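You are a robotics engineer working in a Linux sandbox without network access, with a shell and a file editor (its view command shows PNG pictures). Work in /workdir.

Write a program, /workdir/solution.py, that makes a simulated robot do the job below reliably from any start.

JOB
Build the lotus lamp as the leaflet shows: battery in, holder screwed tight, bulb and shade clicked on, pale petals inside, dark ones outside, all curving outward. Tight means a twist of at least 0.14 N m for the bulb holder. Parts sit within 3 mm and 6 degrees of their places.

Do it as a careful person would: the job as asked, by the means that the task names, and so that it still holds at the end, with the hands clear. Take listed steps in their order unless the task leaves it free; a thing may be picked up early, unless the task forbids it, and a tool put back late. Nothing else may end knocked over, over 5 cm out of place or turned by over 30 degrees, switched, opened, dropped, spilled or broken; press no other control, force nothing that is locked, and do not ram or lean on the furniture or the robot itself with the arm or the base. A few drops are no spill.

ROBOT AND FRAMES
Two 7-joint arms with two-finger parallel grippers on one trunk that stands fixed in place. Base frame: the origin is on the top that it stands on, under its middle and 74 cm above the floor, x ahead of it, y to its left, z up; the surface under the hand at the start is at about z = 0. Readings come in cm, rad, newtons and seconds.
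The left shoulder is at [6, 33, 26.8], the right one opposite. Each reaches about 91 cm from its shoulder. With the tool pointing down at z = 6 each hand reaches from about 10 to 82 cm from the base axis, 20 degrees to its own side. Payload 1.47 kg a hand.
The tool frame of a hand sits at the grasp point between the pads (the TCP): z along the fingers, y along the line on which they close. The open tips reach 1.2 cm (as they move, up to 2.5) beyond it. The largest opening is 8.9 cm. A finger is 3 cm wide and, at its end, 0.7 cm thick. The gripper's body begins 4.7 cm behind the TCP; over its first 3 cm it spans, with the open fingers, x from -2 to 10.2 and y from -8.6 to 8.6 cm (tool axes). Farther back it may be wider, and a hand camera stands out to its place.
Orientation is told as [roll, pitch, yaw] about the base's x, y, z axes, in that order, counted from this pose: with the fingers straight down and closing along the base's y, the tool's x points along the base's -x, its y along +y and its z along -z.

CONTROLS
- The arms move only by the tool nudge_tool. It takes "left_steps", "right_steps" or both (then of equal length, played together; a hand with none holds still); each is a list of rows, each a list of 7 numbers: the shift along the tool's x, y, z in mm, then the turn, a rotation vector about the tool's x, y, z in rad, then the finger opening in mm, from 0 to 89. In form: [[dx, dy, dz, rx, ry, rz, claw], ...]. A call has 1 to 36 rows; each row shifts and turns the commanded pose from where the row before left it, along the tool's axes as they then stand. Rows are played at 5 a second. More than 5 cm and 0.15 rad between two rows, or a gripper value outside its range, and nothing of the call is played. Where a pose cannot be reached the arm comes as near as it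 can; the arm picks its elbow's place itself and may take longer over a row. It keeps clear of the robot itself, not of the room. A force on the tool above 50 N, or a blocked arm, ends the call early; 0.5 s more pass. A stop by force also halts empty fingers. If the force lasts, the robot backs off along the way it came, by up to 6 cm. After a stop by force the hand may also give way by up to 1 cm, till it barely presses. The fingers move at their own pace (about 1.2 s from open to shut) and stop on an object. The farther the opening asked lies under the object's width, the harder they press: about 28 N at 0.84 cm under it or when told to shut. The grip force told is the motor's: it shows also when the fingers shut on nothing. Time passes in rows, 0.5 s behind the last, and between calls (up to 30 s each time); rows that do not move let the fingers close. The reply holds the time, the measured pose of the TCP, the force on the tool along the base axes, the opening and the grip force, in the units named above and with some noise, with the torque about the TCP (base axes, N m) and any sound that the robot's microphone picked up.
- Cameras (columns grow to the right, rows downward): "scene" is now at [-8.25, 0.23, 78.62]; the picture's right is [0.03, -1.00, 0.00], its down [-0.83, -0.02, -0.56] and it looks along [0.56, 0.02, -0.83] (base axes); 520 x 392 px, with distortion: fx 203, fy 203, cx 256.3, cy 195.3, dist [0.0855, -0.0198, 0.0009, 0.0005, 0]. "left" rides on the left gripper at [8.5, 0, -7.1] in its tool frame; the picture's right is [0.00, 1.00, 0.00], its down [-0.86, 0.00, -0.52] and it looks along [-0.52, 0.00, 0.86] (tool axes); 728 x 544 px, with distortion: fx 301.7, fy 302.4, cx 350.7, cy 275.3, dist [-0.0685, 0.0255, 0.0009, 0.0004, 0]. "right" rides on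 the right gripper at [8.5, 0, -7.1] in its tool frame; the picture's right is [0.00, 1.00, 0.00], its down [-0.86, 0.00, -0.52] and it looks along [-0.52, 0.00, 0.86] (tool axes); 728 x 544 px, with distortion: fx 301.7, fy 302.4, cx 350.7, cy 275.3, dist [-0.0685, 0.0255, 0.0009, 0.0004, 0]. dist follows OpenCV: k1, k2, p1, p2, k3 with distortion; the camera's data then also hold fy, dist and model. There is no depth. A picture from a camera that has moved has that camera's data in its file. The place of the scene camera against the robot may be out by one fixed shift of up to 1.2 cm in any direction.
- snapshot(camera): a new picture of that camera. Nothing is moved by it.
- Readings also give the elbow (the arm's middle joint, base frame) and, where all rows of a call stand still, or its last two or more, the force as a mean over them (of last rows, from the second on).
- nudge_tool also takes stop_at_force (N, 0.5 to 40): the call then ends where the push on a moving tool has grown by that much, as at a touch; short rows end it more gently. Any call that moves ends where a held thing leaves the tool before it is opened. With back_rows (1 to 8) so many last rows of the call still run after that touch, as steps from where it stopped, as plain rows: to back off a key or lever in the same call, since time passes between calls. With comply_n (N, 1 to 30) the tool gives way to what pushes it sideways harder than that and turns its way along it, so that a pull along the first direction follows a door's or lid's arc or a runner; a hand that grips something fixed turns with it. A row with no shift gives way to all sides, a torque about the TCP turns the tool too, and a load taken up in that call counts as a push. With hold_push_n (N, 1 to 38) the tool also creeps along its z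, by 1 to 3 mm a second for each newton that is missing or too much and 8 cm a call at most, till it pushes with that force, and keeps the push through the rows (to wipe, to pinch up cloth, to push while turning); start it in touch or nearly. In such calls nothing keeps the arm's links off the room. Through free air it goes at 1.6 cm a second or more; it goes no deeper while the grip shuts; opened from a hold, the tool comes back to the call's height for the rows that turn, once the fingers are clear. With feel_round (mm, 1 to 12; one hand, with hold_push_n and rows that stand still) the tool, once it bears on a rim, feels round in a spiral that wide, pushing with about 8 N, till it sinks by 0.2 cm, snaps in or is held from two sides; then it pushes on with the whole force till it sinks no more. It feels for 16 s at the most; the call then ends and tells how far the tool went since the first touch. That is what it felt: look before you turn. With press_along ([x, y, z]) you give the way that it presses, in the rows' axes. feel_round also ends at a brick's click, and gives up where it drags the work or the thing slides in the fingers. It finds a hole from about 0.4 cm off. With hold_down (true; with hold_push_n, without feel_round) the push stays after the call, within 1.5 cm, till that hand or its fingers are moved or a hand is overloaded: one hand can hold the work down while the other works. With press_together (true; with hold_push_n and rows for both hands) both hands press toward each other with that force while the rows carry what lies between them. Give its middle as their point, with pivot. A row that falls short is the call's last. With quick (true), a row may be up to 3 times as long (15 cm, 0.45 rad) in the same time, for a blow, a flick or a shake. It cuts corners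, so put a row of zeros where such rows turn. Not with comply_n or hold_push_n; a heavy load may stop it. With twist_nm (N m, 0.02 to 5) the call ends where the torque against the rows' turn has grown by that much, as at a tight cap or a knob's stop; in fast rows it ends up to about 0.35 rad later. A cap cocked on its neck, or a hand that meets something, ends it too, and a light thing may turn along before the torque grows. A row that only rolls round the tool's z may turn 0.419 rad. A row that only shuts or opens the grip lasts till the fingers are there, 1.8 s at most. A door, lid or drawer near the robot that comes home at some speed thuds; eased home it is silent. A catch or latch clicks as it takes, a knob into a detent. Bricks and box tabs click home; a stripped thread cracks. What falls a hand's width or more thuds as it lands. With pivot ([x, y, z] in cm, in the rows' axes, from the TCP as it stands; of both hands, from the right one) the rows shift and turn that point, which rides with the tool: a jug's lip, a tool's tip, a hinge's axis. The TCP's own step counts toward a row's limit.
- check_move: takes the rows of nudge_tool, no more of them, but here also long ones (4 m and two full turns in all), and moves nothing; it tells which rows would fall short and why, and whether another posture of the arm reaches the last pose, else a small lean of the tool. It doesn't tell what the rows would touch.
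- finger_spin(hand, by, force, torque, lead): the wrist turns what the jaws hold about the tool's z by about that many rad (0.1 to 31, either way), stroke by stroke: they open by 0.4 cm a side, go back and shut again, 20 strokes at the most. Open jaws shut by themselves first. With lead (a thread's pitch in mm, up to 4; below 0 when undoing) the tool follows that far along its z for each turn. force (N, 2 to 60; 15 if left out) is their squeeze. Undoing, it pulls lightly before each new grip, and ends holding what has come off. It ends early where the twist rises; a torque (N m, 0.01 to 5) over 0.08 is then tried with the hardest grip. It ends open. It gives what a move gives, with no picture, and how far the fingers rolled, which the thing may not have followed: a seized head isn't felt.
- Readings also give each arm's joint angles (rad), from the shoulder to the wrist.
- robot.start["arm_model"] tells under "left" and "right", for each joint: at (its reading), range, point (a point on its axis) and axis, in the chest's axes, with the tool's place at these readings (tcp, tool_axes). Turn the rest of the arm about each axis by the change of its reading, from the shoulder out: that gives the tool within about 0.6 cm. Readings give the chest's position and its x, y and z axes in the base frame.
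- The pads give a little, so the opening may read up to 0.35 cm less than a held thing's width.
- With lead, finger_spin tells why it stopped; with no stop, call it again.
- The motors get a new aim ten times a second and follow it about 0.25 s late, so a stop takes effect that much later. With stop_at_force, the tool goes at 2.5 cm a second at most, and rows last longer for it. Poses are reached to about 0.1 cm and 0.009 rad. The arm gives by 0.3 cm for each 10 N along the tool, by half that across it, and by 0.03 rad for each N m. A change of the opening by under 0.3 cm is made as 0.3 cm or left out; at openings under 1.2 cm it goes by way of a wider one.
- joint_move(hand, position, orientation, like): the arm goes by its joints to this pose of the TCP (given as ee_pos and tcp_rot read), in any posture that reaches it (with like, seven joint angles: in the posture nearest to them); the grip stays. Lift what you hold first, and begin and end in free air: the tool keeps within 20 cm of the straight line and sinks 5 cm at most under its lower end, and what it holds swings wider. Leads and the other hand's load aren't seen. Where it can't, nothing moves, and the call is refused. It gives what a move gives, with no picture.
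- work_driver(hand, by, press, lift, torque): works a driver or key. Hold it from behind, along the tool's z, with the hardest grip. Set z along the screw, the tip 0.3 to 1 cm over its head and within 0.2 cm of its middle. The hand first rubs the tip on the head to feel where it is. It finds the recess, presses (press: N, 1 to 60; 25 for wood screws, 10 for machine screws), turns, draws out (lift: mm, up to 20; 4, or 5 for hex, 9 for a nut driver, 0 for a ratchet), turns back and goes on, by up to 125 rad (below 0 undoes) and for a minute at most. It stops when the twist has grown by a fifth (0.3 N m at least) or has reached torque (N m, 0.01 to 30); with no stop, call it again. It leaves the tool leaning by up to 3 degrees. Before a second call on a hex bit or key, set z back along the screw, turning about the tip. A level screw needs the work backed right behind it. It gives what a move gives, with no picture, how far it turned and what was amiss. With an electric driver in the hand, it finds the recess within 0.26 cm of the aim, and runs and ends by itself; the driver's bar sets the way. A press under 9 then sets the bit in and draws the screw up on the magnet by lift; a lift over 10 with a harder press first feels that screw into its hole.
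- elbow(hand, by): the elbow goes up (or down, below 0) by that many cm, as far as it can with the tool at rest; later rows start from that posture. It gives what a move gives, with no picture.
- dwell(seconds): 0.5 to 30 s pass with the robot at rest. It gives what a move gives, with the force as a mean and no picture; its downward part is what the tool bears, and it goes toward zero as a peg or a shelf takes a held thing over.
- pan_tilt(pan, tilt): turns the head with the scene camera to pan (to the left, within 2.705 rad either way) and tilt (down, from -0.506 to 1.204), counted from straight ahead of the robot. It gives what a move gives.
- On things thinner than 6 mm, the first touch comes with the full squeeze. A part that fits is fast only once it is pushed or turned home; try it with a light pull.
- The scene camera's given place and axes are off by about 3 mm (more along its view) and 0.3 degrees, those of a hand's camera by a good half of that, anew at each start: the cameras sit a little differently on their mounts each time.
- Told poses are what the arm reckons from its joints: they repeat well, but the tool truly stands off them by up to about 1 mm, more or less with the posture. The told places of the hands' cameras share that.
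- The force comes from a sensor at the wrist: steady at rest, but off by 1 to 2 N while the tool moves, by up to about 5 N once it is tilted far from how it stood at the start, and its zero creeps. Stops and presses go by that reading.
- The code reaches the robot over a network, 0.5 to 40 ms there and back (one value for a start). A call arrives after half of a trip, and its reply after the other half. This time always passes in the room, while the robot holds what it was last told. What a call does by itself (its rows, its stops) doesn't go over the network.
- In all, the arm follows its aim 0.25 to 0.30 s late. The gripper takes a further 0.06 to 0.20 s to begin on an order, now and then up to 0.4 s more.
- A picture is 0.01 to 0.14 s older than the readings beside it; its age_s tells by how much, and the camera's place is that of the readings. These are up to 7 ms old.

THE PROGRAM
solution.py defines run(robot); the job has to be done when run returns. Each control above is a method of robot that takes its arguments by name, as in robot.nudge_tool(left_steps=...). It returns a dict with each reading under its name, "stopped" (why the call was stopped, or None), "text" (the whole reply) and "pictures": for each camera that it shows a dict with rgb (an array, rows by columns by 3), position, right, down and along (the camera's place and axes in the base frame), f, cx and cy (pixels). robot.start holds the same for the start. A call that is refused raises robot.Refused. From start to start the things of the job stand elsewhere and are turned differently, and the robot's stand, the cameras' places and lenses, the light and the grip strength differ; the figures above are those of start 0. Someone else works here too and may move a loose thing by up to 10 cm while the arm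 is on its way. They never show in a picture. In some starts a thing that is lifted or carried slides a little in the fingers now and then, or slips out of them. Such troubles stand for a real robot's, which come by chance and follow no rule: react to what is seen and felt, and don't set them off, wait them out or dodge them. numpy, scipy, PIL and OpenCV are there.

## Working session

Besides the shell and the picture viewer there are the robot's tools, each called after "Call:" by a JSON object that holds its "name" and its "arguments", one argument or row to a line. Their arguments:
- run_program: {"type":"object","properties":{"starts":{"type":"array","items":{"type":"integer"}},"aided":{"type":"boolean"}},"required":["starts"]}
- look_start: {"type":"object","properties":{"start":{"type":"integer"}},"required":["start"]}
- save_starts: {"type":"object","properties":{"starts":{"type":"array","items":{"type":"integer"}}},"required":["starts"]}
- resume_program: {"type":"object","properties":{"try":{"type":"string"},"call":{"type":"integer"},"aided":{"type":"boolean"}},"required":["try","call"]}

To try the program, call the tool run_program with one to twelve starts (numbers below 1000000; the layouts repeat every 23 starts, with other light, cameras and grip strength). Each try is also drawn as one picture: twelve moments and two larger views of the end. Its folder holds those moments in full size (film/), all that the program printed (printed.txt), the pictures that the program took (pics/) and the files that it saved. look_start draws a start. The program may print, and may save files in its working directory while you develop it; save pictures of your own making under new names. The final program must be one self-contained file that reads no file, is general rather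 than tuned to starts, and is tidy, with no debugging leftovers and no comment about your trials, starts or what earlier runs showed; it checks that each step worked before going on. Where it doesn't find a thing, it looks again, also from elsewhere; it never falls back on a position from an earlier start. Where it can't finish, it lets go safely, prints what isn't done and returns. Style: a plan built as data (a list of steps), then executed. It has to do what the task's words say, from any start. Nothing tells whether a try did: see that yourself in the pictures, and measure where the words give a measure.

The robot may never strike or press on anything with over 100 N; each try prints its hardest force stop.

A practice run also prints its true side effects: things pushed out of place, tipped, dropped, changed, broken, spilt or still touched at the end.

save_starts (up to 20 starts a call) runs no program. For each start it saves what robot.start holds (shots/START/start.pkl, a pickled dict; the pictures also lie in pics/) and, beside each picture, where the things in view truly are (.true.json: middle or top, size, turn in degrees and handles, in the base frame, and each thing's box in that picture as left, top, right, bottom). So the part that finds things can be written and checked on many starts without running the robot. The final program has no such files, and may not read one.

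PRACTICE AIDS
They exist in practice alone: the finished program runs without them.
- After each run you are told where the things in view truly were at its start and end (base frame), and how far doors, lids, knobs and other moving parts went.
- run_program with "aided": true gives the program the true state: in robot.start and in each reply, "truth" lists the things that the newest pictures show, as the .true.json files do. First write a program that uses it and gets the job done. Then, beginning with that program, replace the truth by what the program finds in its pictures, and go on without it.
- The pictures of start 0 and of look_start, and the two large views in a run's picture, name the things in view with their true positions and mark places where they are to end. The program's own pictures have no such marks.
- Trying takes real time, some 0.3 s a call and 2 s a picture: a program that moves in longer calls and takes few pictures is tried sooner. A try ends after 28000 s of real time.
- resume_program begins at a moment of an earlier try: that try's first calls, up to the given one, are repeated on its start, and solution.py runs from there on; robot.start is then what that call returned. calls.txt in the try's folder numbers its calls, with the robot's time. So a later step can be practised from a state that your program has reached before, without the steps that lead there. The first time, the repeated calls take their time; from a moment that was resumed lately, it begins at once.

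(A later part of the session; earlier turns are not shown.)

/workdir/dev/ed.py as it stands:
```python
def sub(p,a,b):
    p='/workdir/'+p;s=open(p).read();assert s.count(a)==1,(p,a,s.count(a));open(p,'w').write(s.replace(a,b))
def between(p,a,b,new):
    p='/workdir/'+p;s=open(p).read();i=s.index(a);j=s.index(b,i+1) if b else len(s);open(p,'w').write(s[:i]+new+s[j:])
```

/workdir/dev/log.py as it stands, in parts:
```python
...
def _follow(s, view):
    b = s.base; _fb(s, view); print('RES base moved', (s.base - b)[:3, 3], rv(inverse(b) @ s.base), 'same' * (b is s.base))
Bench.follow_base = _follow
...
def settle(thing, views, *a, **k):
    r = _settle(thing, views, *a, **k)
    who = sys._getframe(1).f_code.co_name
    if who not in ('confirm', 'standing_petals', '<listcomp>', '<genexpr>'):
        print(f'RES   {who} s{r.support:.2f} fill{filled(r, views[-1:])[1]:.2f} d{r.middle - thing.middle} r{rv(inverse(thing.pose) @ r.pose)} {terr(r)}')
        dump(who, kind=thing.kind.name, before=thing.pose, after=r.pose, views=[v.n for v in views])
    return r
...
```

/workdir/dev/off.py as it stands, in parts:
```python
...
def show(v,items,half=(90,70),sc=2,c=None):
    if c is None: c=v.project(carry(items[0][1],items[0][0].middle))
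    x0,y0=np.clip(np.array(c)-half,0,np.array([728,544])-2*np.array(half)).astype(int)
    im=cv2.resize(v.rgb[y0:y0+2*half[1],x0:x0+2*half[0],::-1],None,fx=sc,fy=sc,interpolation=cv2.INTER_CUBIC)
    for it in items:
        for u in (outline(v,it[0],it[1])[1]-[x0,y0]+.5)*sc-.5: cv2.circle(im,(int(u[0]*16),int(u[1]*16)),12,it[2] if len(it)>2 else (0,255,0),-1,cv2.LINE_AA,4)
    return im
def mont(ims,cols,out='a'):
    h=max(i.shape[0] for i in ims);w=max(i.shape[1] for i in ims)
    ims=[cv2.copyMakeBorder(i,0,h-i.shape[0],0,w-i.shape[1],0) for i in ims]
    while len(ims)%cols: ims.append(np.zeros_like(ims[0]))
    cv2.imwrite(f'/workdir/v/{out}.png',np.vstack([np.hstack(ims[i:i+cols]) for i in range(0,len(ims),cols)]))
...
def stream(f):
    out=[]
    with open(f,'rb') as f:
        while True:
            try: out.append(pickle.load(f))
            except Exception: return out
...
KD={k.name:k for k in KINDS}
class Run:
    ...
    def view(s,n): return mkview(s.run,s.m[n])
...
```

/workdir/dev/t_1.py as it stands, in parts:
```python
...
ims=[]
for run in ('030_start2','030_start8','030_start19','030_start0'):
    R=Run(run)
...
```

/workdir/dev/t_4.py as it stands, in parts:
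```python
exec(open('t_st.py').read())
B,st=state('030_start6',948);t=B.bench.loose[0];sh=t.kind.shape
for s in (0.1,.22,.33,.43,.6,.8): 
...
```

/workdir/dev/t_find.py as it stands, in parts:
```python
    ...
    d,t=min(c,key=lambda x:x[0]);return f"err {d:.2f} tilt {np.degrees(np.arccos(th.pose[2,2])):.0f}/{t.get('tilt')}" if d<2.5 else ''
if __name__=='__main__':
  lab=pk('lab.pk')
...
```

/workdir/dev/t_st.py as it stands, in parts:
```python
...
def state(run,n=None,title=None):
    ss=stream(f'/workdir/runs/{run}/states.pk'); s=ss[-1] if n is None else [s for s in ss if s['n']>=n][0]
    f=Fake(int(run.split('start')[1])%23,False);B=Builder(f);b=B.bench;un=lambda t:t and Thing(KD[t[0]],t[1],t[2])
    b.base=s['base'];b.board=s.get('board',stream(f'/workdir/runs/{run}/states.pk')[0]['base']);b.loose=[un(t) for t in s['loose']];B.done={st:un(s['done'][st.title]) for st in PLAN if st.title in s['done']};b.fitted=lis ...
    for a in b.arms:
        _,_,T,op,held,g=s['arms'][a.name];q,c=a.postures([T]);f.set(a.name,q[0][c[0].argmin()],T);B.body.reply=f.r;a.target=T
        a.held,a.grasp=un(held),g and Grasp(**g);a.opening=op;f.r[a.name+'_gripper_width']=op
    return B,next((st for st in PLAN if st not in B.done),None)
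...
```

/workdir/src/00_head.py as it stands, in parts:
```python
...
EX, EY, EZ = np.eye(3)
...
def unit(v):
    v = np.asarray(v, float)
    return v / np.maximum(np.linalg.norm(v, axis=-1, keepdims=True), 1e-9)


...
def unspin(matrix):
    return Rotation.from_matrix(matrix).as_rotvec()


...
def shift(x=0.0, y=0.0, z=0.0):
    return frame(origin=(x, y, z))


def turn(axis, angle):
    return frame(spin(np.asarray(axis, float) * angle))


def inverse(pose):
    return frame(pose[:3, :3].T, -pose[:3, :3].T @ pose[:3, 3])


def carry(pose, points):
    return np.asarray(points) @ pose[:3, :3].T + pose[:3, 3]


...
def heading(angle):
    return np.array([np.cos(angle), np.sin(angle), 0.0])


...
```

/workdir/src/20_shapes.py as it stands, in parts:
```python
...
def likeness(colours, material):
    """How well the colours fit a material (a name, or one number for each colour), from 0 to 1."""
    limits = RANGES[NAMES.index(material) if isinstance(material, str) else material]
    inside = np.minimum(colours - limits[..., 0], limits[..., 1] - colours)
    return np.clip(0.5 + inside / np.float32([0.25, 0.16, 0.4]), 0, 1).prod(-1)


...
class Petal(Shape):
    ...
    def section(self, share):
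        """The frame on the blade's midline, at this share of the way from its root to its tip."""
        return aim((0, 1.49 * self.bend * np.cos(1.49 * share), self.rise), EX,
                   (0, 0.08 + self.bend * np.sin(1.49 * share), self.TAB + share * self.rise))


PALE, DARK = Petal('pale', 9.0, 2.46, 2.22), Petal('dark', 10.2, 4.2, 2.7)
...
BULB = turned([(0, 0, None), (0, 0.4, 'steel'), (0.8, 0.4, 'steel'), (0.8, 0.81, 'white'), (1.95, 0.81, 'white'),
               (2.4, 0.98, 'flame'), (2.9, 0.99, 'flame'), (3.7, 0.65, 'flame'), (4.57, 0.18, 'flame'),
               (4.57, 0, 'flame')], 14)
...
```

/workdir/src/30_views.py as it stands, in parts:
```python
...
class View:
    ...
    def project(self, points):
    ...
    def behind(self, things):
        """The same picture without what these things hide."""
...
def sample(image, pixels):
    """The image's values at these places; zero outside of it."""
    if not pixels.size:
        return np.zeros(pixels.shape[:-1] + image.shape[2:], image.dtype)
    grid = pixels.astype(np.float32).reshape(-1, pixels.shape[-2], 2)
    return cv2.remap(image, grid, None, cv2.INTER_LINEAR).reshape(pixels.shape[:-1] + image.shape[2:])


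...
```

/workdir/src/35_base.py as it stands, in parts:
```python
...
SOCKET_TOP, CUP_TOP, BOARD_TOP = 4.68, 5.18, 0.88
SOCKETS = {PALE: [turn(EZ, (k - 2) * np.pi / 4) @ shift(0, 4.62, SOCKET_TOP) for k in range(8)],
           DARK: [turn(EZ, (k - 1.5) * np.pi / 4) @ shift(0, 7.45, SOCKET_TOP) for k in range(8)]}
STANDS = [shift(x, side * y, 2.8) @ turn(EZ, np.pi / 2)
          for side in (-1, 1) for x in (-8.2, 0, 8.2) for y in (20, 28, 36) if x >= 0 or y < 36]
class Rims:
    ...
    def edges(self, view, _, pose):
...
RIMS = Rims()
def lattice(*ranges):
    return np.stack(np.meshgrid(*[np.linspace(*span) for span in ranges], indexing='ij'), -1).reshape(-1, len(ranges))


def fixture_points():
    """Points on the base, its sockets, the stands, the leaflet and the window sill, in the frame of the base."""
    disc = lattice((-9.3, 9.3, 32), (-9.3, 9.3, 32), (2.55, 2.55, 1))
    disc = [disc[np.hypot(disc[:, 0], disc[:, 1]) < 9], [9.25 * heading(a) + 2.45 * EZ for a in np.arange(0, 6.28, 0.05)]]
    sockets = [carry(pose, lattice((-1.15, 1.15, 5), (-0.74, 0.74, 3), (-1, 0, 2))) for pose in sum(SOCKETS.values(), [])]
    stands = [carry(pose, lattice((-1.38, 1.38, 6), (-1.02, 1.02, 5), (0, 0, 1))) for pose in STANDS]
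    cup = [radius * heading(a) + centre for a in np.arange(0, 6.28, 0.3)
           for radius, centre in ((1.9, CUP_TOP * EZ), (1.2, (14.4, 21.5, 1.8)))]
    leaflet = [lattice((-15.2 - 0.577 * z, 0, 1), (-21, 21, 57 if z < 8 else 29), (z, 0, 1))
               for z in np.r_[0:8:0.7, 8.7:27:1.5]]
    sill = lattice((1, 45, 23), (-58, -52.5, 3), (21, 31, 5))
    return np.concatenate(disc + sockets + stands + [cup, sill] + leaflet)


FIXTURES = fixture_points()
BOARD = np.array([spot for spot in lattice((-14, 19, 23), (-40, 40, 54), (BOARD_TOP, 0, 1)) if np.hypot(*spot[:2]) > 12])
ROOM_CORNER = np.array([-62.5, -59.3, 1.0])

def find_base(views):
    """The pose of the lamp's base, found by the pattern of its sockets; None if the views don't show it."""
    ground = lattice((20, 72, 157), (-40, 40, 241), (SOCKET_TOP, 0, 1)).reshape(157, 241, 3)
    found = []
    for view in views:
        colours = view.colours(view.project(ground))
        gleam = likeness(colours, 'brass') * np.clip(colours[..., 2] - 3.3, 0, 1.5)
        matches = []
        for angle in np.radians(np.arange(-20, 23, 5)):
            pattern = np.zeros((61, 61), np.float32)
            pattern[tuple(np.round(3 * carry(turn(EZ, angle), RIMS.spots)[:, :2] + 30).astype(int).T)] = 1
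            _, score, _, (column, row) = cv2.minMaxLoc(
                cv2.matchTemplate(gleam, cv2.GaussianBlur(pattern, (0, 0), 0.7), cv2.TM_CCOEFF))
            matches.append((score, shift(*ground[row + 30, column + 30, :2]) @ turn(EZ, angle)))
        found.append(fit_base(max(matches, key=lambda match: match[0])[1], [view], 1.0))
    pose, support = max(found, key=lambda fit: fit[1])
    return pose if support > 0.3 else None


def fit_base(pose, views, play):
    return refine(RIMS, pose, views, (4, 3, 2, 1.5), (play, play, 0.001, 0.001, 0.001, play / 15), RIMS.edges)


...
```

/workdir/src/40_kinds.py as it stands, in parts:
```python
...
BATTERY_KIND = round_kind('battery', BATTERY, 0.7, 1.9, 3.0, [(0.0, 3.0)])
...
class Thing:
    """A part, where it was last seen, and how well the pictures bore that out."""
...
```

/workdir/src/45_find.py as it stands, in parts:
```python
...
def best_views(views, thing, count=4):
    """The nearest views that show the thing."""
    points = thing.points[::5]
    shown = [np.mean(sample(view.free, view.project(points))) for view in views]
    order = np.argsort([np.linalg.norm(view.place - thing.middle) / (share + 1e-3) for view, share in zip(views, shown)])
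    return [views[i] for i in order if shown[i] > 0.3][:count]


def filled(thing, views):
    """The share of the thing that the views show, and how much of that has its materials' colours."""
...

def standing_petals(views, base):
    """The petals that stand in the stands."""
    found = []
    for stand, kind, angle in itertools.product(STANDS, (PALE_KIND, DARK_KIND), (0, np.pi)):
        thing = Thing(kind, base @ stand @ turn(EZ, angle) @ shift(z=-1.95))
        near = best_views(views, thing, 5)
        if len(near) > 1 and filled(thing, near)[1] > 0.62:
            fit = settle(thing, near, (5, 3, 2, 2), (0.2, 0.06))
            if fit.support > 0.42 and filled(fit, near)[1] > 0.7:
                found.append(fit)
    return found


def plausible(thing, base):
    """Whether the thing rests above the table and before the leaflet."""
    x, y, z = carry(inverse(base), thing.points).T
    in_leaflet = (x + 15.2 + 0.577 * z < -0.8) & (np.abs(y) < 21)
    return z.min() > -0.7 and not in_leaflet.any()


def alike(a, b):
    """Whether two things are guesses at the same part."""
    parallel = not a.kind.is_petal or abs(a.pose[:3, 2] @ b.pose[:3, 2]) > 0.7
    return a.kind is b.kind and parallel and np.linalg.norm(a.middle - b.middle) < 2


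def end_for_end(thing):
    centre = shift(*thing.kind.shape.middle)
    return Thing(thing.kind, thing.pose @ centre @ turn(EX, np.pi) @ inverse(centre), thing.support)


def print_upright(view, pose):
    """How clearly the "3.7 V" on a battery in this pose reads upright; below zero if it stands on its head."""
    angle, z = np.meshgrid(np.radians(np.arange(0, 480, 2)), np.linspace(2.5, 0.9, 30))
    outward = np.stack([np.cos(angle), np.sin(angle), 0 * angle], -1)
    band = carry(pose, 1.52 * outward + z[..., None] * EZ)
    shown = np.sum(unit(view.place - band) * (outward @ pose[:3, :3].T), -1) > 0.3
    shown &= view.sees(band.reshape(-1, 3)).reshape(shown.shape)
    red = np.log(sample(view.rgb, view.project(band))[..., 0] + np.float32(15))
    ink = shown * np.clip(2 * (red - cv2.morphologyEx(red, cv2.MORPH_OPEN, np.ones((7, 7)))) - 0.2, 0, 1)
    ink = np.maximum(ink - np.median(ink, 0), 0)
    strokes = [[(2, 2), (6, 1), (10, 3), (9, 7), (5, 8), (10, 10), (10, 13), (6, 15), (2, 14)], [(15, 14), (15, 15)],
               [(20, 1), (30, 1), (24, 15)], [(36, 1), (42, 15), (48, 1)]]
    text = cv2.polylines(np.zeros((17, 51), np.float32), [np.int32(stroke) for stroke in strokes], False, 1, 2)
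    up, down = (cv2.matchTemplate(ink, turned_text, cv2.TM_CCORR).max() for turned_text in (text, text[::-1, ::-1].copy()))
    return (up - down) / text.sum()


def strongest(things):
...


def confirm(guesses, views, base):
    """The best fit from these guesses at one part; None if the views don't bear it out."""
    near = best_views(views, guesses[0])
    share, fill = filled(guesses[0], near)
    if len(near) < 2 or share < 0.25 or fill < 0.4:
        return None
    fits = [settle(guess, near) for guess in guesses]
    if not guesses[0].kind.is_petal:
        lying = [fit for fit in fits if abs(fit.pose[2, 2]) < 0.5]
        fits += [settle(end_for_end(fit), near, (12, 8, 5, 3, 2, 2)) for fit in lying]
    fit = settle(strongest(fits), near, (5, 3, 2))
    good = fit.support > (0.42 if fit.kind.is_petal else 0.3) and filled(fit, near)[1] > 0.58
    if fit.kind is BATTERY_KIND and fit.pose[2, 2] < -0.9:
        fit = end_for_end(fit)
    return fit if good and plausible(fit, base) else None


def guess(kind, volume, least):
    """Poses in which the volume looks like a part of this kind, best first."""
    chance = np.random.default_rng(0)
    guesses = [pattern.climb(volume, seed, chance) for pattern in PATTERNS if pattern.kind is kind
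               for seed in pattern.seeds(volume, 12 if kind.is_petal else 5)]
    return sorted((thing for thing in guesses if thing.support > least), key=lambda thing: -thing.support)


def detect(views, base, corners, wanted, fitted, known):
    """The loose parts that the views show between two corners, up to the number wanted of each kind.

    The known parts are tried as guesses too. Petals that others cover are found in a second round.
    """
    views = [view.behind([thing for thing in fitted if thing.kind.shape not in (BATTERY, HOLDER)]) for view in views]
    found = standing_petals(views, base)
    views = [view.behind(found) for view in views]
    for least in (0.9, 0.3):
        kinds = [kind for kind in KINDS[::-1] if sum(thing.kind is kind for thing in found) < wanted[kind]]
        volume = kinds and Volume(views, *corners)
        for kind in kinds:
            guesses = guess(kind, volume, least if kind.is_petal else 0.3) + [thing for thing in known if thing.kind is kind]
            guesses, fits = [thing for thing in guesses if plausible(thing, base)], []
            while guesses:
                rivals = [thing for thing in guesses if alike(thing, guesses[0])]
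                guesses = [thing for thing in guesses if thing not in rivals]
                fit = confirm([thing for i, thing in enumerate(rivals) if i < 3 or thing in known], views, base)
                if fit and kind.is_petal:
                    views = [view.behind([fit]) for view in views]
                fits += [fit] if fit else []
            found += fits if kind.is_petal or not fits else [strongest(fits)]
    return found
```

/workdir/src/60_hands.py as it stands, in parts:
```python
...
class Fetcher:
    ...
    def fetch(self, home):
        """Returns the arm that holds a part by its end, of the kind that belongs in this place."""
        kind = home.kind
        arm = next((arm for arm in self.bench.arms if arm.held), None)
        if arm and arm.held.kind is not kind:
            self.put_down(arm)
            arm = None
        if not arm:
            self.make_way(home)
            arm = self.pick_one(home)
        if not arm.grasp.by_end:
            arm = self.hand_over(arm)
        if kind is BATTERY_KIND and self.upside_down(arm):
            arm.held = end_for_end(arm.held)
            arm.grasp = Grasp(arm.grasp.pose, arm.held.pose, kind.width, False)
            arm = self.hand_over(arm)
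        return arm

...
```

```bash
cd /workdir; awk '/==== dark petal in socket 2/{f=1} /==== dark petal in socket 4/{f=0} f' runs/030_start12/log.txt | grep -E "RES|stopped|heard|REFUSED" | cut -c1-150 | grep -vE "steady|base moved|feel short0.00|pick s" | head -24; echo; awk '/==== dark petal in socket 6/{f=1} f' runs/030_start12/log.txt | grep -E "RES|stopped|heard|REFUSED" | cut -c1-150 | grep -vE "steady|base moved|feel short0.00|pick s|REFUSED" | head -50
```

```text
RES ==== dark petal in socket 2 t1059.5 n711 cpu52
RES pick right dark petal [38.02 19.8   2.6 ] w1.8/3.2 at[-1.14 -1.79  0.66] tilt0.30 m0.73 endFalse
RES   squeeze True w1.76/1.79 g10.3
RES hand_over
RES !!!! Trouble the hands find no place to pass the dark petal
RES hand_over
RES !!!! Trouble the hands find no place to pass the dark petal
RES hand_over
RES !!!! Trouble the hands find no place to pass the dark petal
RES put_down
RES stock [ 57.93 -14.09] [0, 0, 0, 0, 0, 4] cpu90 mem296
RES pick right dark petal [ 58.5  -14.23   1.45] w1.6/2.4 at[-0.   -2.25  0.74] tilt0.02 m1.21 endFalse
RES   squeeze True w1.58/1.60 g13.8
RES hand_over
RES   hand_over.measure 1v s0.76 foot[ 0.15  0.04 -0.1 ] r[ 0. -0.  0.] err[0.07 0.02 0.02] dtilt-0 dyaw-0
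RES   hand_over.measure 2v s0.76 foot[ 0.02 -0.03 -0.04] r[-1. -0. -0.] err[0.06 0.04 0.03] dtilt0 dyaw-0
RES   squeeze True w0.58/0.55 g26.6
RES   hand_over.measure 2v s0.73 foot[-0.05 -0.08  0.03] r[1. 0. 2.] err[0.01 0.03 0.1 ] dtilt0 dyaw-1
RES bring n761
#768 t1164.5 nudge L [48.6, 12.44, 14.53] [0.208, -0.014, 2.761] F[0.2, -0.5, 1.8] w0.5 g26.9 {'stop_at_force': 4} stopped in row 14 (left hand): the 
RES   feel short0.49 F[ 0.2 -0.5  1.8]
RES   bear [0.01 0.05 0.46] F[-1.   1.1  7.3]
RES   lowered [-0.01  0.    0.03] F[-1.   1.1  7.3] w0.5
RES   in_place s0.78 fill0.67 d[ 0.03  0.16 -0.03] r[-2.  0. -0.] err[ 0.08 -0.02  0.08] dtilt-0 dyaw-1

RES ==== dark petal in socket 6 t1250.3 n828 cpu96
RES pick left dark petal [59.99 46.72  1.1 ] w1.6/3.0 at[ 0.   -1.84  0.86] tilt0.02 m2.19 endFalse
#837 t1265.7 nudge L [56.38, 41.28, 3.49] [0.002, 0.034, -2.173] F[0.8, -0.3, 1.1] w3.02 g0.0 {'stop_at_force': 4} stopped in row 12 (left hand): the 
RES   feel short0.01 F[ 0.8 -0.3  1.1]
RES   squeeze True w1.58/1.60 g13.8
#840 t1269.3 nudge L [56.3, 41.26, 7.42] [0.002, 0.034, -2.173] F[0.3, -0.9, 0.7] w1.19 g0.1  stopped in row 1 (left hand): the held thing left the to
RES !!!! Trouble the dark petal has slipped out of the left hand
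RES stock [56.3  41.31] [0, 0, 0, 0, 0, 2] cpu98 mem296
RES pick left dark petal [59.99 46.4   0.88] w1.6/3.0 at[-0.   -2.03  0.91] tilt0.01 m1.99 endFalse
RES   squeeze True w1.58/1.60 g16.3
RES hand_over
RES   hand_over.measure 1v s0.66 foot[ 0.11 -0.02  0.08] r[-1.  0.  0.] err[-0.01 -0.02  0.09] dtilt-1 dyaw-0
RES   hand_over.measure 2v s0.75 foot[ 0.03  0.   -0.07] r[ 1. -1. -0.] err[ 0.07 -0.09  0.1 ] dtilt-0 dyaw0
RES   squeeze True w0.5/0.55 g26.5
RES   hand_over.measure 2v s0.70 foot[-0.01  0.24  0.04] r[-1.  0. -0.] err[ 0.03 -0.12  0.  ] dtilt-0 dyaw0
RES bring n873
#880 t1325.1 nudge R [39.75, -8.66, 14.52] [-0.204, -0.007, 2.739] F[-0.1, -0.4, 0.0] w0.5 g27.2 {'stop_at_force': 4} stopped in row 14 (right hand): 
RES   feel short0.49 F[-0.1 -0.4  0. ]
RES   bear [0.07 0.02 0.48] F[-2.  -2.3  5.5]
RES   lowered [-0.04 -0.04  0.03] F[-2.  -2.3  5.5] w0.5
RES   in_place s0.80 fill0.70 d[-0.04 -0.18 -0.06] r[-2. -1.  0.] err[ 0.08 -0.03  0.06] dtilt0 dyaw0
RES ==== dark petal in socket 8 t1331.3 n886 cpu99
RES !!!! Missing no dark petal can be grasped
RES stock [43.1   1.98] [0, 0, 0, 0, 0, 1] cpu104 mem296
RES pick left dark petal [52.57 12.15  1.72] w2.0/3.4 at[-0.21 -1.95  0.68] tilt0.02 m0.74 endFalse
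RES   squeeze True w2.02/1.98 g10.4
RES hand_over
RES   hand_over.measure 1v s0.30 foot[-0.28 -0.46 -0.04] r[  1. -30.  -3.] err[-0.81  3.61  6.14] dtilt-76 dyaw-4
RES !!!! Trouble the dark petal in the left hand is not to be made out
RES hand_over
RES   hand_over.measure 1v s0.27 foot[-0.28 -0.17 -0.37] r[  1. -27.  -1.] err[-0.69  3.46  6.32] dtilt-75 dyaw-3
RES !!!! Trouble the dark petal in the left hand is not to be made out
RES put_down
#941 t1396.8 nudge L [59.33, 40.3, 7.51] [-0.014, -0.002, -1.642] F[0.7, -0.7, 1.1] w1.48 g0.0  stopped in row 2 (left hand): the held thing left the 
#942 t1398.9 nudge L [59.38, 40.38, 5.01] [-0.013, 0.0, -1.641] F[0.3, -0.5, 1.4] w1.48 g0.1 {'stop_at_force': 3} stopped in row 8 (left hand): the fo
RES   feel short1.58 F[ 0.3 -0.5  1.4]
RES stock [60.35 33.84] [0, 0, 0, 0, 0, 1] cpu107 mem296
RES pick left dark petal [62.47 37.47  1.42] w5.4/6.8 at[0.   0.43 6.42] tilt0.09 m1.55 endFalse
RES   squeeze True w5.33/5.40 g10.6
RES hand_over
RES   hand_over.measure 1v s0.73 foot[-0.6  -0.01  0.15] r[ 1. -0.  0.] err[-0.03 -0.1  -0.12] dtilt1 dyaw0
RES   hand_over.measure 2v s0.72 foot[-0.02 -0.01  0.11] r[ 1.  2. -0.] err[ 0.07 -0.03 -0.07] dtilt-1 dyaw0
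RES   squeeze True w0.58/0.55 g26.6
RES   hand_over.measure 2v s0.78 foot[-0.06  0.19  0.02] r[-1. -0. -1.] err[ 0.02  0.   -0.04] dtilt0 dyaw1
RES bring n976
#984 t1453.2 nudge R [54.68, -2.4, 16.03] [-0.208, -0.002, -1.982] F[-0.4, -1.0, -0.3] w0.5 g26.1 {'stop_at_force': 4} stopped in row 7 (right hand): 
RES   feel short1.92 F[-0.4 -1.  -0.3]
#985 t1454.4 nudge R [54.68, -2.41, 16.02] [-0.208, -0.002, -1.982] F[-0.4, -0.9, -0.5] w0.5 g26.6 {'stop_at_force': 4} stopped in row 3 (right hand):
RES   feel short1.91 F[-0.4 -0.9 -0.5]
RES   bear [ 0.02 -0.07  1.88] F[-1.2 -1.5  4.1]
```

```bash
cd /workdir; awk '/==== bulb/{f=1} /==== shade/{f=0} f' runs/030_start19/log.txt | grep -E "RES|stopped|heard|REFUSED" | cut -c1-130 | grep -vE "base moved|feel short0.00|pick s" | head -36; echo; for s in 0 6 12; do grep -E "RES" runs/030_start$s/log.txt | grep -B1 -A1 feel_round | cut -c1-100 | tr '\n' ' ' | sed 's/-- /\n/g; s/RES *//g'; echo; done
```

```text
RES ==== bulb clicked on t326.4 n168 cpu28
RES pick left bulb [36.78 35.51  1.8 ] w1.6/3.0 at[-1.96 -0.01  0.31] tilt0.00 m1.87 endFalse
RES   squeeze True w1.6/1.58 g16.7
RES hand_over
RES   hand_over.measure 1v s0.70 foot[-0.03  0.05 -0.16] r[-179.    2.   19.] 
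RES   hand_over.measure 2v s0.72 foot[-0.02  0.02  0.04] r[-0. -1. -1.] 
RES   squeeze True w1.92/2.00 g17.8
RES   hand_over.measure 2v s0.75 foot[-0.18  0.02  0.11] r[ -5.  -0. 180.] 
RES bring n193
RES   bring.steady 1v s0.41 foot[0.15 0.09 0.  ] r[-2.  0. -0.] 
RES show ()
RES   show.measure 2v s0.37 foot[-0.17 -0.12  0.44] r[ 3. -2.  0.] 
RES   bring.steady 1v s0.49 foot[ 0.34  0.1  -0.62] r[-3. -1. -0.] 
RES show ()
RES   show.measure 2v s0.38 foot[-0.15 -0.01  0.28] r[-0.  3.  0.] 
RES   bring.steady 1v s0.58 foot[ 0.4   0.09 -0.55] r[-3. -0. -0.] 
RES show ()
RES   show.measure 2v s0.33 foot[0.   0.   0.04] r[ 0.  0. -0.] 
RES !!!! Trouble the bulb keeps sliding in the fingers
RES show ()
RES   show.measure 2v s0.33 foot[-0.07  0.01  0.04] r[-1. -0.  0.] 
RES bring n218
RES   bring.steady 1v s0.52 foot[ 0.38  0.08 -0.61] r[-2.  0. -0.] 
RES show ()
RES   show.measure 2v s0.27 foot[-0.22 -0.    0.17] r[-0.  1.  0.] 
RES !!!! Trouble the bulb in the right hand is not to be made out
RES show ()
RES   show.measure 2v s0.33 foot[ 0.04 -0.01  0.02] r[ 1.  0. -0.] 
RES bring n230
RES   bring.steady 1v s0.46 foot[ 0.34  0.09 -0.58] r[-3. -0. -0.] 
RES show ()
RES   show.measure 2v s0.31 foot[-0.12  0.07  0.07] r[-3. -0.  0.] 
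RES   bring.steady 1v s0.51 foot[ 0.46  0.07 -0.61] r[-1.  1. -0.] 
RES show ()
RES   show.measure 2v s0.31 foot[ 0.04  0.19 -0.14] r[-6. -0. -0.] 
RES   bring.steady 1v s0.45 foot[ 0.17 -0.12 -0.12] r[ 4.  3. -0.] 

bear [-0.02 -0.09  0.91] F[-3.2 -1.4  3.1] feel_round lowered [-0.33 -0.12  0.99] F[-0.6  0.1  1. ] w4.8 
bear [-0.   -0.03  1.06] F[ 0.   0.3 -0.4] feel_round lowered [ 0.11  0.12 -0.19] F[-0.1 -3.1 11.6] w0.47 
bear [-0.02  0.    1.95] F[-0.4  1.2  6.4] feel_round lowered [ 0.03 -0.03 -0.09] F[-0.2 -0.8  1.5] w0.47 
bear [0.07 0.03 1.11] F[-0.2 -0.8  0.2] feel_round lowered [ 0.25  0.31 -0.14] F[ 1.3 -3.9  8.1] w0.58 
bear [ 0.02 -0.07  1.88] F[-1.2 -1.5  4.1] feel_round lowered [ 0.03 -0.02 -0.14] F[-1.  -0.4  0.2] w0.58 
```

```bash
cd /workdir/dev; cat > t_6.py <<'E'
from off import *
R=Run('030_start19');ims=[]
ts=[t for t in R.things if t['tag']=='hand' and t['kind']=='bulb']
for t in [ts[i] for i in (2,3,4,5,6,7)]:
    for k in range(len(t['views'])):
        v=R.view(t['views'][k]);T=t['tool'];ims.append(show(v,[(BULB,T@t['after'])],(50,50),3));cv2.putText(ims[-1],f"{t['n']}",(4,14),0,.5,(255,255,0),1)
R=Run('030_start12')
t=[t for t in R.things if t['tag']=='hand' and t['n']>900][0];v=R.view(t['views'][0]);ims.append(show(v,[(DARK,t['tool']@t['after'])],(150,150),1))
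t=[t for t in R.things if t['tag']=='pick' and t['n']>900][1];v=R.view(t['views'][-1]);ims.append(show(v,[(DARK,t['after'])],(150,150),1))
R=Run('030_start0')
ts=[t for t in R.things if t['tag']=='pick' and t['n']>846][:2]
for t in ts: v=R.view(t['views'][-1]);ims.append(show(v,[(DARK,t['after'])],(150,150),1))
t=[t for t in R.things if t['tag']=='hand' and t['n']>846][1]
for k in (0,1): v=R.view(t['views'][k]);ims.append(show(v,[(DARK,t['tool']@t['after'])],(150,150),1))
mont(ims,5)
E
python3 t_6.py
```

```text
(no output)
```

View /workdir/v/a.png

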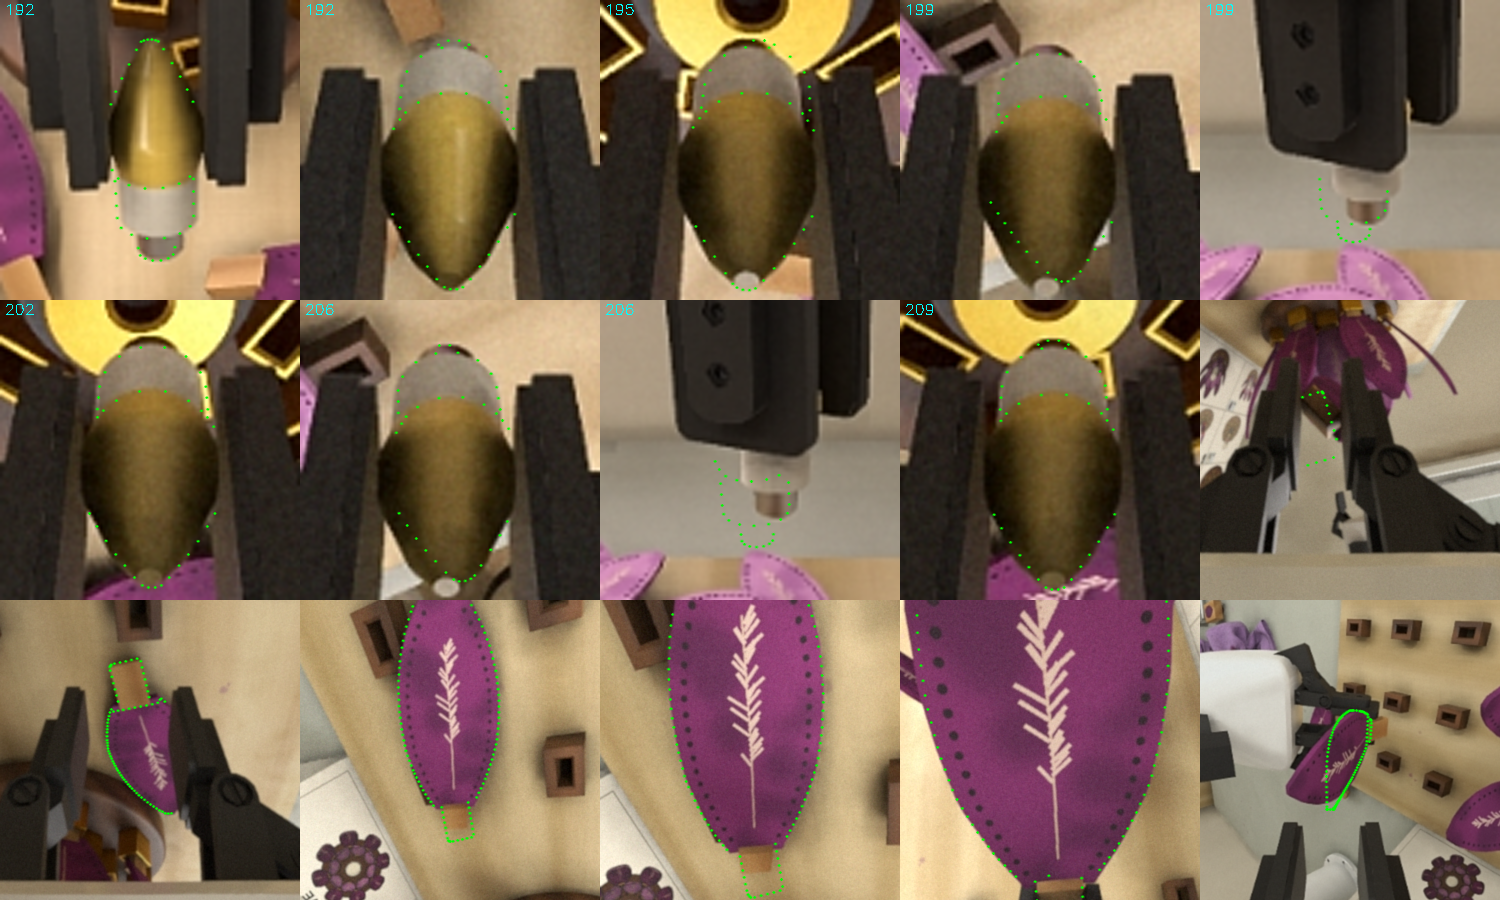

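```bash
cd /workdir/dev; cat > t_7.py <<'E'
from off import *
import re
def cases(run):
    R=Run(run);ss=stream(f'/workdir/runs/{run}/states.pk');n=0;out=[]
    for l in open(f'/workdir/runs/{run}/log.txt'):
        m=re.match(r'#(\d+) snap',l)
        if m:n=int(m[1])
        if l.startswith('RES base moved') or 'bring.steady' in l:
            s=[s for s in ss if s['n']<=n][-1];fit=[Thing(KD[t[0]],t[1]) for t in s['done'].values()]
            h=[t for t in R.things if t['tag']=='hand' and t['n']<=n]
            if h: h=h[-1];fit.append(Thing(KD[h['kind']],h['tool']@h['after']))
            if not out or out[-1][0]!=n: out.append((n,s['base'],fit,R))
    return out
if __name__=='__main__':
  for run in ('030_start0','030_start6','030_start12'):
    print(run,end=' ')
    for n,base,fit,R in cases(run):
        v=R.view(n).behind(fit);k=len(RIMS.edges(v,RIMS,base)[0]);b,s=fit_base(base,[v],.2)
        print(f'{len(fit)}:{k}/{100*s:.0f}',end=' ')
    print()
E
python3 t_7.py
```

```text
030_start0 1:280/79 1:274/72 1:358/83 2:270/81 2:251/75 2:314/82 3:315/79 3:308/78 3:366/82 4:306/83 4:279/80 4:305/84 5:297/71 5:266/73 6:261/74 6:285/67 6:254/72 7:236/69 7:254/70 7:235/73 8:221/71 8:208/85 8:201/79 9:190/83 9:202/73 9:161/76 10:154/75 10:179/70 10:148/77 11:128/76 11:148/76 11:129/82 12:117/81 12:110/77 12:104/85 13:80/83 13:92/84 13:91/81 14:80/83 14:86/85 14:93/83 15:82/85 15:90/83 15:92/83 16:81/84 16:67/84 16:73/88 17:58/87 17:64/84 17:60/82 17:59/83 17:59/83 17:50/85 18:35/85 18:59/80 18:46/82 19:35/86 19:60/86 19:49/82 20:36/88 20:41/86 20:40/89 20:29/89 20:16/83 
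030_start6 1:292/83 1:268/82 1:356/89 2:252/87 2:250/85 2:322/87 3:308/87 3:300/87 3:360/89 4:295/89 4:284/86 4:287/90 5:296/89 5:260/86 6:260/88 6:279/91 6:249/87 7:240/91 7:251/89 7:228/84 8:224/88 8:221/90 8:206/83 9:188/87 9:189/89 9:154/78 10:150/88 10:149/89 10:130/84 11:124/87 11:147/93 11:126/87 12:114/91 12:112/95 12:106/88 13:81/94 13:82/92 13:90/86 14:79/92 14:84/92 14:88/90 15:78/92 15:85/93 15:84/87 16:78/92 16:65/92 16:69/89 17:60/92 17:61/93 17:49/88 18:35/90 18:56/93 18:47/86 19:37/90 19:58/91 19:52/84 20:37/91 
030_start12 1:290/85 1:283/80 1:359/88 2:269/85 2:243/86 2:319/87 3:298/90 3:294/89 3:368/90 4:295/90 4:287/89 4:292/91 5:297/66 5:264/69 6:262/67 6:269/66 6:238/69 7:227/66 7:255/63 7:233/66 8:220/65 8:217/68 8:206/70 9:187/69 9:199/67 9:158/69 10:152/68 10:177/64 10:140/69 11:127/68 11:148/69 11:128/76 12:118/77 12:111/72 12:104/79 13:81/79 13:84/69 13:95/71 14:79/72 14:82/91 14:89/91 15:79/91 15:83/91 15:90/87 16:76/92 16:63/93 16:72/90 17:57/92 17:59/66 17:49/75 18:35/75 18:56/91 18:60/92 18:46/88 19:37/90 19:60/91 19:49/86 20:37/90 20:38/93 20:28/92 20:17/89 
```

```bash
cd /workdir/dev; cat > t_8.py <<'E'
from off import *
def mirrored(thing):
    shape = thing.kind.shape
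    centre = shift(*shape.skin.mean(0))
    return Thing(thing.kind, thing.pose @ centre @ turn(unit(shape.section(1)[:3, 3] - 0.8*EZ), np.pi) @ inverse(centre), thing.support)
for run in ('030_start0','030_start12'):
    R=Run(run);print(run)
    for t in R.things:
        if t['tag']=='pick' and 'petal' in t['kind'] and len(t['views'])==1:
            vs=[R.view(n) for n in t['views']];th=Thing(KD[t['kind']],t['after'])
            a=settle(th,vs,(5,3,2,2),(.4,.1));m=settle(mirrored(th),vs,(14,10,7,5,3,2,2),(1.0,.3))
            print(f"{t['kind'][0]}{t['n']}:{a.support:.2f}/{m.support:.2f}",end=' ')
    print()
    for t in R.things:
        if t['tag']=='stock' and len(t['views'])>10:
            vs=[R.view(n) for n in t['views']]
            for k,T,s in t['loose']:
                if 'petal' in k:
                    th=Thing(KD[k],T);near=best_views(vs,th);a=settle(th,near,(5,3,2));m=settle(settle(mirrored(th),near,(10,7,5,3,2,2)),near,(5,3,2))
                    print(f"{k[0]}{th.middle[:2].round().astype(int)}:{a.support:.2f}/{m.support:.2f}",end=' ')
            print()
E
python3 t_8.py
```

```text
030_start0
p301:0.95/0.73 p339:0.96/0.76 p378:0.82/0.62 p414:0.95/0.74 d453:0.83/0.74 p477:0.89/0.79 p516:0.97/0.78 p555:0.89/0.73 p593:0.95/0.74 d630:0.83/0.78 d669:0.83/0.70 d707:0.74/0.60 d746:0.68/0.60 d784:0.74/0.62 d849:0.69/0.80 d904:0.04/0.05 d914:0.83/0.59 d951:0.76/0.74 d1024:0.84/0.78 
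d[42 25]:0.61/0.33 d[51  7]:0.78/0.61 d[38 42]:0.69/0.48 d[38 20]:0.65/0.47 d[52 30]:0.72/0.55 d[49 23]:0.66/0.52 d[30 39]:0.68/0.48 d[32 31]:0.70/0.60 p[ 51 -14]:0.83/0.69 p[ 57 -42]:0.84/0.56 p[61  7]:0.85/0.66 p[61 -4]:0.80/0.58 p[ 48 -40]:0.82/0.60 p[ 62 -19]:0.82/0.61 p[ 36 -20]:0.74/0.59 p[ 39 -26]:0.69/0.57 
d[42 25]:0.62/0.36 d[51  8]:0.72/0.55 d[38 42]:0.73/0.52 d[52 30]:0.75/0.60 d[38 20]:0.66/0.54 d[30 39]:0.68/0.47 d[49 23]:0.67/0.52 d[32 31]:0.66/0.57 p[ 57 -42]:0.87/0.61 p[ 48 -40]:0.84/0.63 p[ 51 -14]:0.84/0.69 p[61  7]:0.84/0.66 p[61 -4]:0.79/0.60 p[ 62 -19]:0.83/0.61 p[ 36 -20]:0.74/0.63 p[ 39 -26]:0.69/0.58 
d[60 29]:0.78/0.59 
030_start12
p252:0.97/0.75 p291:0.93/0.82 p329:0.94/0.75 p367:0.89/0.78 p406:0.92/0.71 p450:0.92/0.73 p490:0.92/0.74 p529:0.89/0.77 d570:0.60/0.39 d593:0.78/0.63 d637:0.82/0.58 d676:0.81/0.55 d714:0.84/0.51 d739:0.86/0.74 d776:0.76/0.75 d832:0.82/0.68 d852:0.84/0.68 d926:0.85/0.60 d954:0.90/0.82 
d[42 30]:0.67/0.34 d[30 41]:0.81/0.57 d[60 47]:0.75/0.54 d[54 26]:0.75/0.40 d[38 20]:0.78/0.46 d[41 37]:0.77/0.56 d[59 12]:0.63/0.49 d[53 12]:0.68/0.47 p[ 48 -37]:0.89/0.64 p[59 -3]:0.81/0.58 p[ 51 -11]:0.88/0.66 p[ 40 -12]:0.82/0.72 p[ 41 -23]:0.89/0.70 p[ 55 -40]:0.86/0.46 p[ 30 -25]:0.80/0.56 p[ 28 -29]:0.87/0.53 
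d[53 12]:0.63/0.55 
```

```bash
cd /workdir/dev; cp -r ../src ../dev/src_run030; cat > e1.py <<'E'
from ed import *
# ---- base
between('src/35_base.py','def fixture_points():','BOARD = np.array','''def base_points():
    """Points on the lamp's base and its sockets."""
    disc = lattice((-9.3, 9.3, 32), (-9.3, 9.3, 32), (2.55, 2.55, 1))
    disc = [disc[np.hypot(disc[:, 0], disc[:, 1]) < 9], [9.25 * heading(a) + 2.45 * EZ for a in np.arange(0, 6.28, 0.05)]]
    sockets = [carry(pose, lattice((-1.15, 1.15, 5), (-0.74, 0.74, 3), (-1, 0, 2))) for pose in sum(SOCKETS.values(), [])]
    return np.concatenate(disc + sockets + [[1.9 * heading(a) + CUP_TOP * EZ for a in np.arange(0, 6.28, 0.3)]])


def fixture_points():
    """Points on the stands, the leaflet and the window sill, in the board's frame: the one that the base has at first."""
    stands = [carry(pose, lattice((-1.38, 1.38, 6), (-1.02, 1.02, 5), (0, 0, 1))) for pose in STANDS]
    ring = [1.2 * heading(a) + (14.4, 21.5, 1.8) for a in np.arange(0, 6.28, 0.3)]
    leaflet = [lattice((-15.2 - 0.577 * z, 0, 1), (-21, 21, 57 if z < 8 else 29), (z, 0, 1))
               for z in np.r_[0:8:0.7, 8.7:27:1.5]]
    sill = lattice((1, 45, 23), (-58, -52.5, 3), (21, 31, 5))
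    return np.concatenate(stands + [ring, sill] + leaflet)


def floor_height(points):
    """The height of the board or the table under points in the board's frame; beyond the table there is room below it."""
    x, y, _ = points.T
    return np.select([x > 22.2, (x > -15.8) & (x < 19.7) & (np.abs(y) < 41.3)], [-2, BOARD_TOP], 0.0)


BASE_POINTS, FIXTURES = base_points(), fixture_points()
''')
between('src/35_base.py','def find_base(views):','def fit_base(','''def find_base(views, yaw=0.0):
    """The pose of the lamp's base, found by the pattern of its sockets; None if the views don't show it.

    The pattern repeats with each eighth of a turn; the pose given is the one that is turned nearest to the yaw.
    """
    ground = lattice((20, 72, 157), (-40, 40, 241), (SOCKET_TOP, 0, 1)).reshape(157, 241, 3)
    found = []
    for view in views:
        pixels = view.project(ground)
        colours = view.colours(pixels)
        gleam = likeness(colours, 'brass') * np.clip(colours[..., 2] - 3.3, 0, 1.5) * sample(view.free, pixels)
        matches = []
        for angle in yaw + np.radians(np.arange(-21, 23, 3)):
            pattern = np.zeros((61, 61), np.float32)
            pattern[tuple(np.round(3 * carry(turn(EZ, angle), RIMS.spots)[:, :2] + 30).astype(int).T)] = 1
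            _, score, _, (column, row) = cv2.minMaxLoc(
                cv2.matchTemplate(gleam, cv2.GaussianBlur(pattern, (0, 0), 0.7), cv2.TM_CCOEFF))
            matches.append((score, shift(*ground[row + 30, column + 30, :2]) @ turn(EZ, angle)))
        found += [fit_base(pose, [view], 1.0) for _, pose in sorted(matches, key=lambda match: -match[0])[:3]]
    pose, support = max(found, key=lambda fit: fit[1], default=(None, 0))
    return pose if support > 0.3 else None


''')
# ---- find
sub('src/45_find.py','def standing_petals(views, base):','def standing_petals(views, board):')
sub('src/45_find.py','Thing(kind, base @ stand','Thing(kind, board @ stand')
between('src/45_find.py','def plausible(','def alike(','''def plausible(thing, board):
    """Whether the thing rests above the table and before the leaflet."""
    points = carry(inverse(board), thing.points)
    x, y, z = points.T
    in_leaflet = (x + 15.2 + 0.577 * z < -0.8) & (np.abs(y) < 21)
    return (z - np.minimum(floor_height(points), 0)).min() > -0.7 and not in_leaflet.any()


''')
between('src/45_find.py','def end_for_end(','def print_upright(','''def turned_over(thing):
    """The pose that the thing is easily mistaken for: a petal on its other face, a round part end for end."""
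    shape = thing.kind.shape
    centre, axis = (shape.skin.mean(0), shape.section(1)[:3, 3] - 0.8 * EZ) if thing.kind.is_petal else (shape.middle, EX)
    return Thing(thing.kind, thing.pose @ shift(*centre) @ turn(unit(axis), np.pi) @ shift(*-centre), thing.support)


''')
between('src/45_find.py','def confirm(','def guess(','''def confirm(guesses, views, board):
    """The best fit from these guesses at one part; None if the views don't bear it out."""
    near = best_views(views, guesses[0])
    share, fill = filled(guesses[0], near)
    if len(near) < 2 or share < 0.25 or fill < 0.4:
        return None
    fits = [settle(guess, near) for guess in guesses]
    doubtful = [strongest(fits)] if guesses[0].kind.is_petal else [fit for fit in fits if abs(fit.pose[2, 2]) < 0.5]
    fits += [settle(turned_over(fit), near, (12, 8, 5, 3, 2, 2)) for fit in doubtful]
    fit = settle(strongest(fits), near, (5, 3, 2))
    good = fit.support > (0.42 if fit.kind.is_petal else 0.3) and filled(fit, near)[1] > (0.58 if fit.kind.is_petal else 0.5)
    if fit.kind is BATTERY_KIND and fit.pose[2, 2] < -0.9:
        fit = turned_over(fit)
    return fit if good and plausible(fit, board) else None


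''')
sub('src/45_find.py','def detect(views, base, corners','def detect(views, board, corners')
sub('src/45_find.py','standing_petals(views, base)','standing_petals(views, board)')
sub('src/45_find.py','if plausible(thing, base)]','if plausible(thing, board)]')
sub('src/45_find.py','thing in known], views, base)','thing in known], views, board)')
sub('src/60_hands.py','end_for_end(arm.held)','turned_over(arm.held)')
E
cat ed.py; python3 e1.py; cat > t_9.py <<'E'
from t_7 import *
import time
for run,ns in (('030_start2',range(0,12,2)),('030_start3',range(2,14,2)),('030_start8',range(3,14,2)),('030_start19',range(3,14,3)),('030_start0',range(0,60,3)),('030_start12',range(1,62,3))):
    print(run,end=' ');cs=cases(run)
    for i in ns:
        n,base,fit,R=cs[i];v=R.view(n);t=time.time();f=find_base([v.behind(fit[-1:])]);t=time.time()-t
        if f is None: print(len(fit),None,end=' | ');continue
        b,s=fit_base(f,[v.behind(fit)],.2);print(len(fit),np.round((b-base)[:2,3],1),np.degrees(unspin(b[:3,:3])[2]).round(0),f'{s:.2f}',end=' | ')
    print(t)
E
python3 t_9.py
```

```text
def sub(p,a,b):
    p='/workdir/'+p;s=open(p).read();assert s.count(a)==1,(p,a,s.count(a));open(p,'w').write(s.replace(a,b))
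def between(p,a,b,new):
    p='/workdir/'+p;s=open(p).read();i=s.index(a);j=s.index(b,i+1) if b else len(s);open(p,'w').write(s[:i]+new+s[j:])
030_start2 1 [-0. -0.] -0.0 0.77 | 1 [-0. -0.] -0.0 0.80 | 2 [0. 0.] -0.0 0.69 | 3 [-0.   0.1] -8.0 0.81 | 3 [-0.   0.1] -8.0 0.84 | 4 [-0.   0.1] -8.0 0.77 | 0.018464326858520508
030_start3 1 [-0.  -0.1] 0.0 0.70 | 2 [0.  0.1] 0.0 0.59 | 3 [-0.3 -0.7] -6.0 0.62 | 3 [-0.4 -0.8] -6.0 0.61 | 3 [-0.3 -0.7] -6.0 0.88 | 3 [-0.3 -0.7] -6.0 0.83 | 0.01851797103881836
030_start8 2 [ 0. -0.] -0.0 0.75 | 2 [-0.1  0.1] -7.0 0.81 | 3 [-0.1  0.1] -7.0 0.81 | 4 [-0.1  0.1] -7.0 0.83 | 4 [-0.2  0.1] -7.0 0.84 | 5 [-0.1  0.1] -7.0 0.81 | 0.020426511764526367
030_start19 2 [0. 0.] -0.0 0.87 | 3 [-0.  0.] -8.0 0.88 | 3 [-0.  0.] -8.0 0.90 | 3 [-0.  0.] -8.0 0.91 | 0.018781423568725586
030_start0 1 [-0.  0.] 0.0 0.79 | 2 [ 0.  -0.1] 0.0 0.81 | 3 [-0.  0.] -0.0 0.79 | 4 [-0.  0.] -0.0 0.83 | 5 [0.  0.1] -0.0 0.71 | 6 [-0.  0.] 0.0 0.67 | 7 [0.  0.1] -0.0 0.70 | 8 [-0.1 -0. ] 0.0 0.84 | 9 [-0. -0.] -0.0 0.73 | 10 [ 0.1 -0. ] -0.0 0.70 | 11 [-0.1  0. ] -0.0 0.76 | 12 [-0.  0.] -0.0 0.77 | 13 [-0.1  0.1] -0.0 0.84 | 14 [-0.  -0.1] 0.0 0.85 | 15 [0.  0.1] 0.0 0.83 | 16 [-0.  0.] -0.0 0.85 | 17 [-0.1 -0. ] -0.0 0.85 | 17 [-0.1  0. ] -0.0 0.84 | 18 [ 0.1 -0.1] 0.0 0.81 | 19 [0.1 0.1] -0.0 0.86 | 0.0170290470123291
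030_start12 1 [0. 0.] -0.0 0.80 | 2 [0. 0.] -0.0 0.86 | 3 [0. 0.] -0.0 0.89 | 4 [ 0. -0.] -0.0 0.89 | 5 [-0.1 -0. ] -0.0 0.69 | 6 [ 0.1 -0. ] -0.0 0.69 | 7 [-0.  0.] -0.0 0.67 | 8 [-0.1  0. ] -0.0 0.71 | 9 [-0.  -0.1] -0.0 0.69 | 10 [ 0.1 -0. ] -0.0 0.69 | 11 [-0.   0.1] -0.0 0.76 | 12 [-0.  0.] -0.0 0.79 | 13 [-0.  -0.1] -0.0 0.71 | 14 [ 0.  -0.1] -0.0 0.91 | 15 [0.1 0.1] -0.0 0.87 | 16 [-0. -0.] -1.0 0.90 | 17 [-0.  -0.1] -1.0 0.75 | 18 [ 0.1 -0. ] -0.0 0.92 | 19 [-0.   0.1] -0.0 0.92 | 20 [-0.1 -0. ] -1.0 0.92 | Traceback (most recent call last):
  File "/workdir/dev/t_9.py", line 6, in <module>
    n,base,fit,R=cs[i];v=R.view(n);t=time.time();f=find_base([v.behind(fit[-1:])]);t=time.time()-t
                 ~~^^^
IndexError: list index out of range
```

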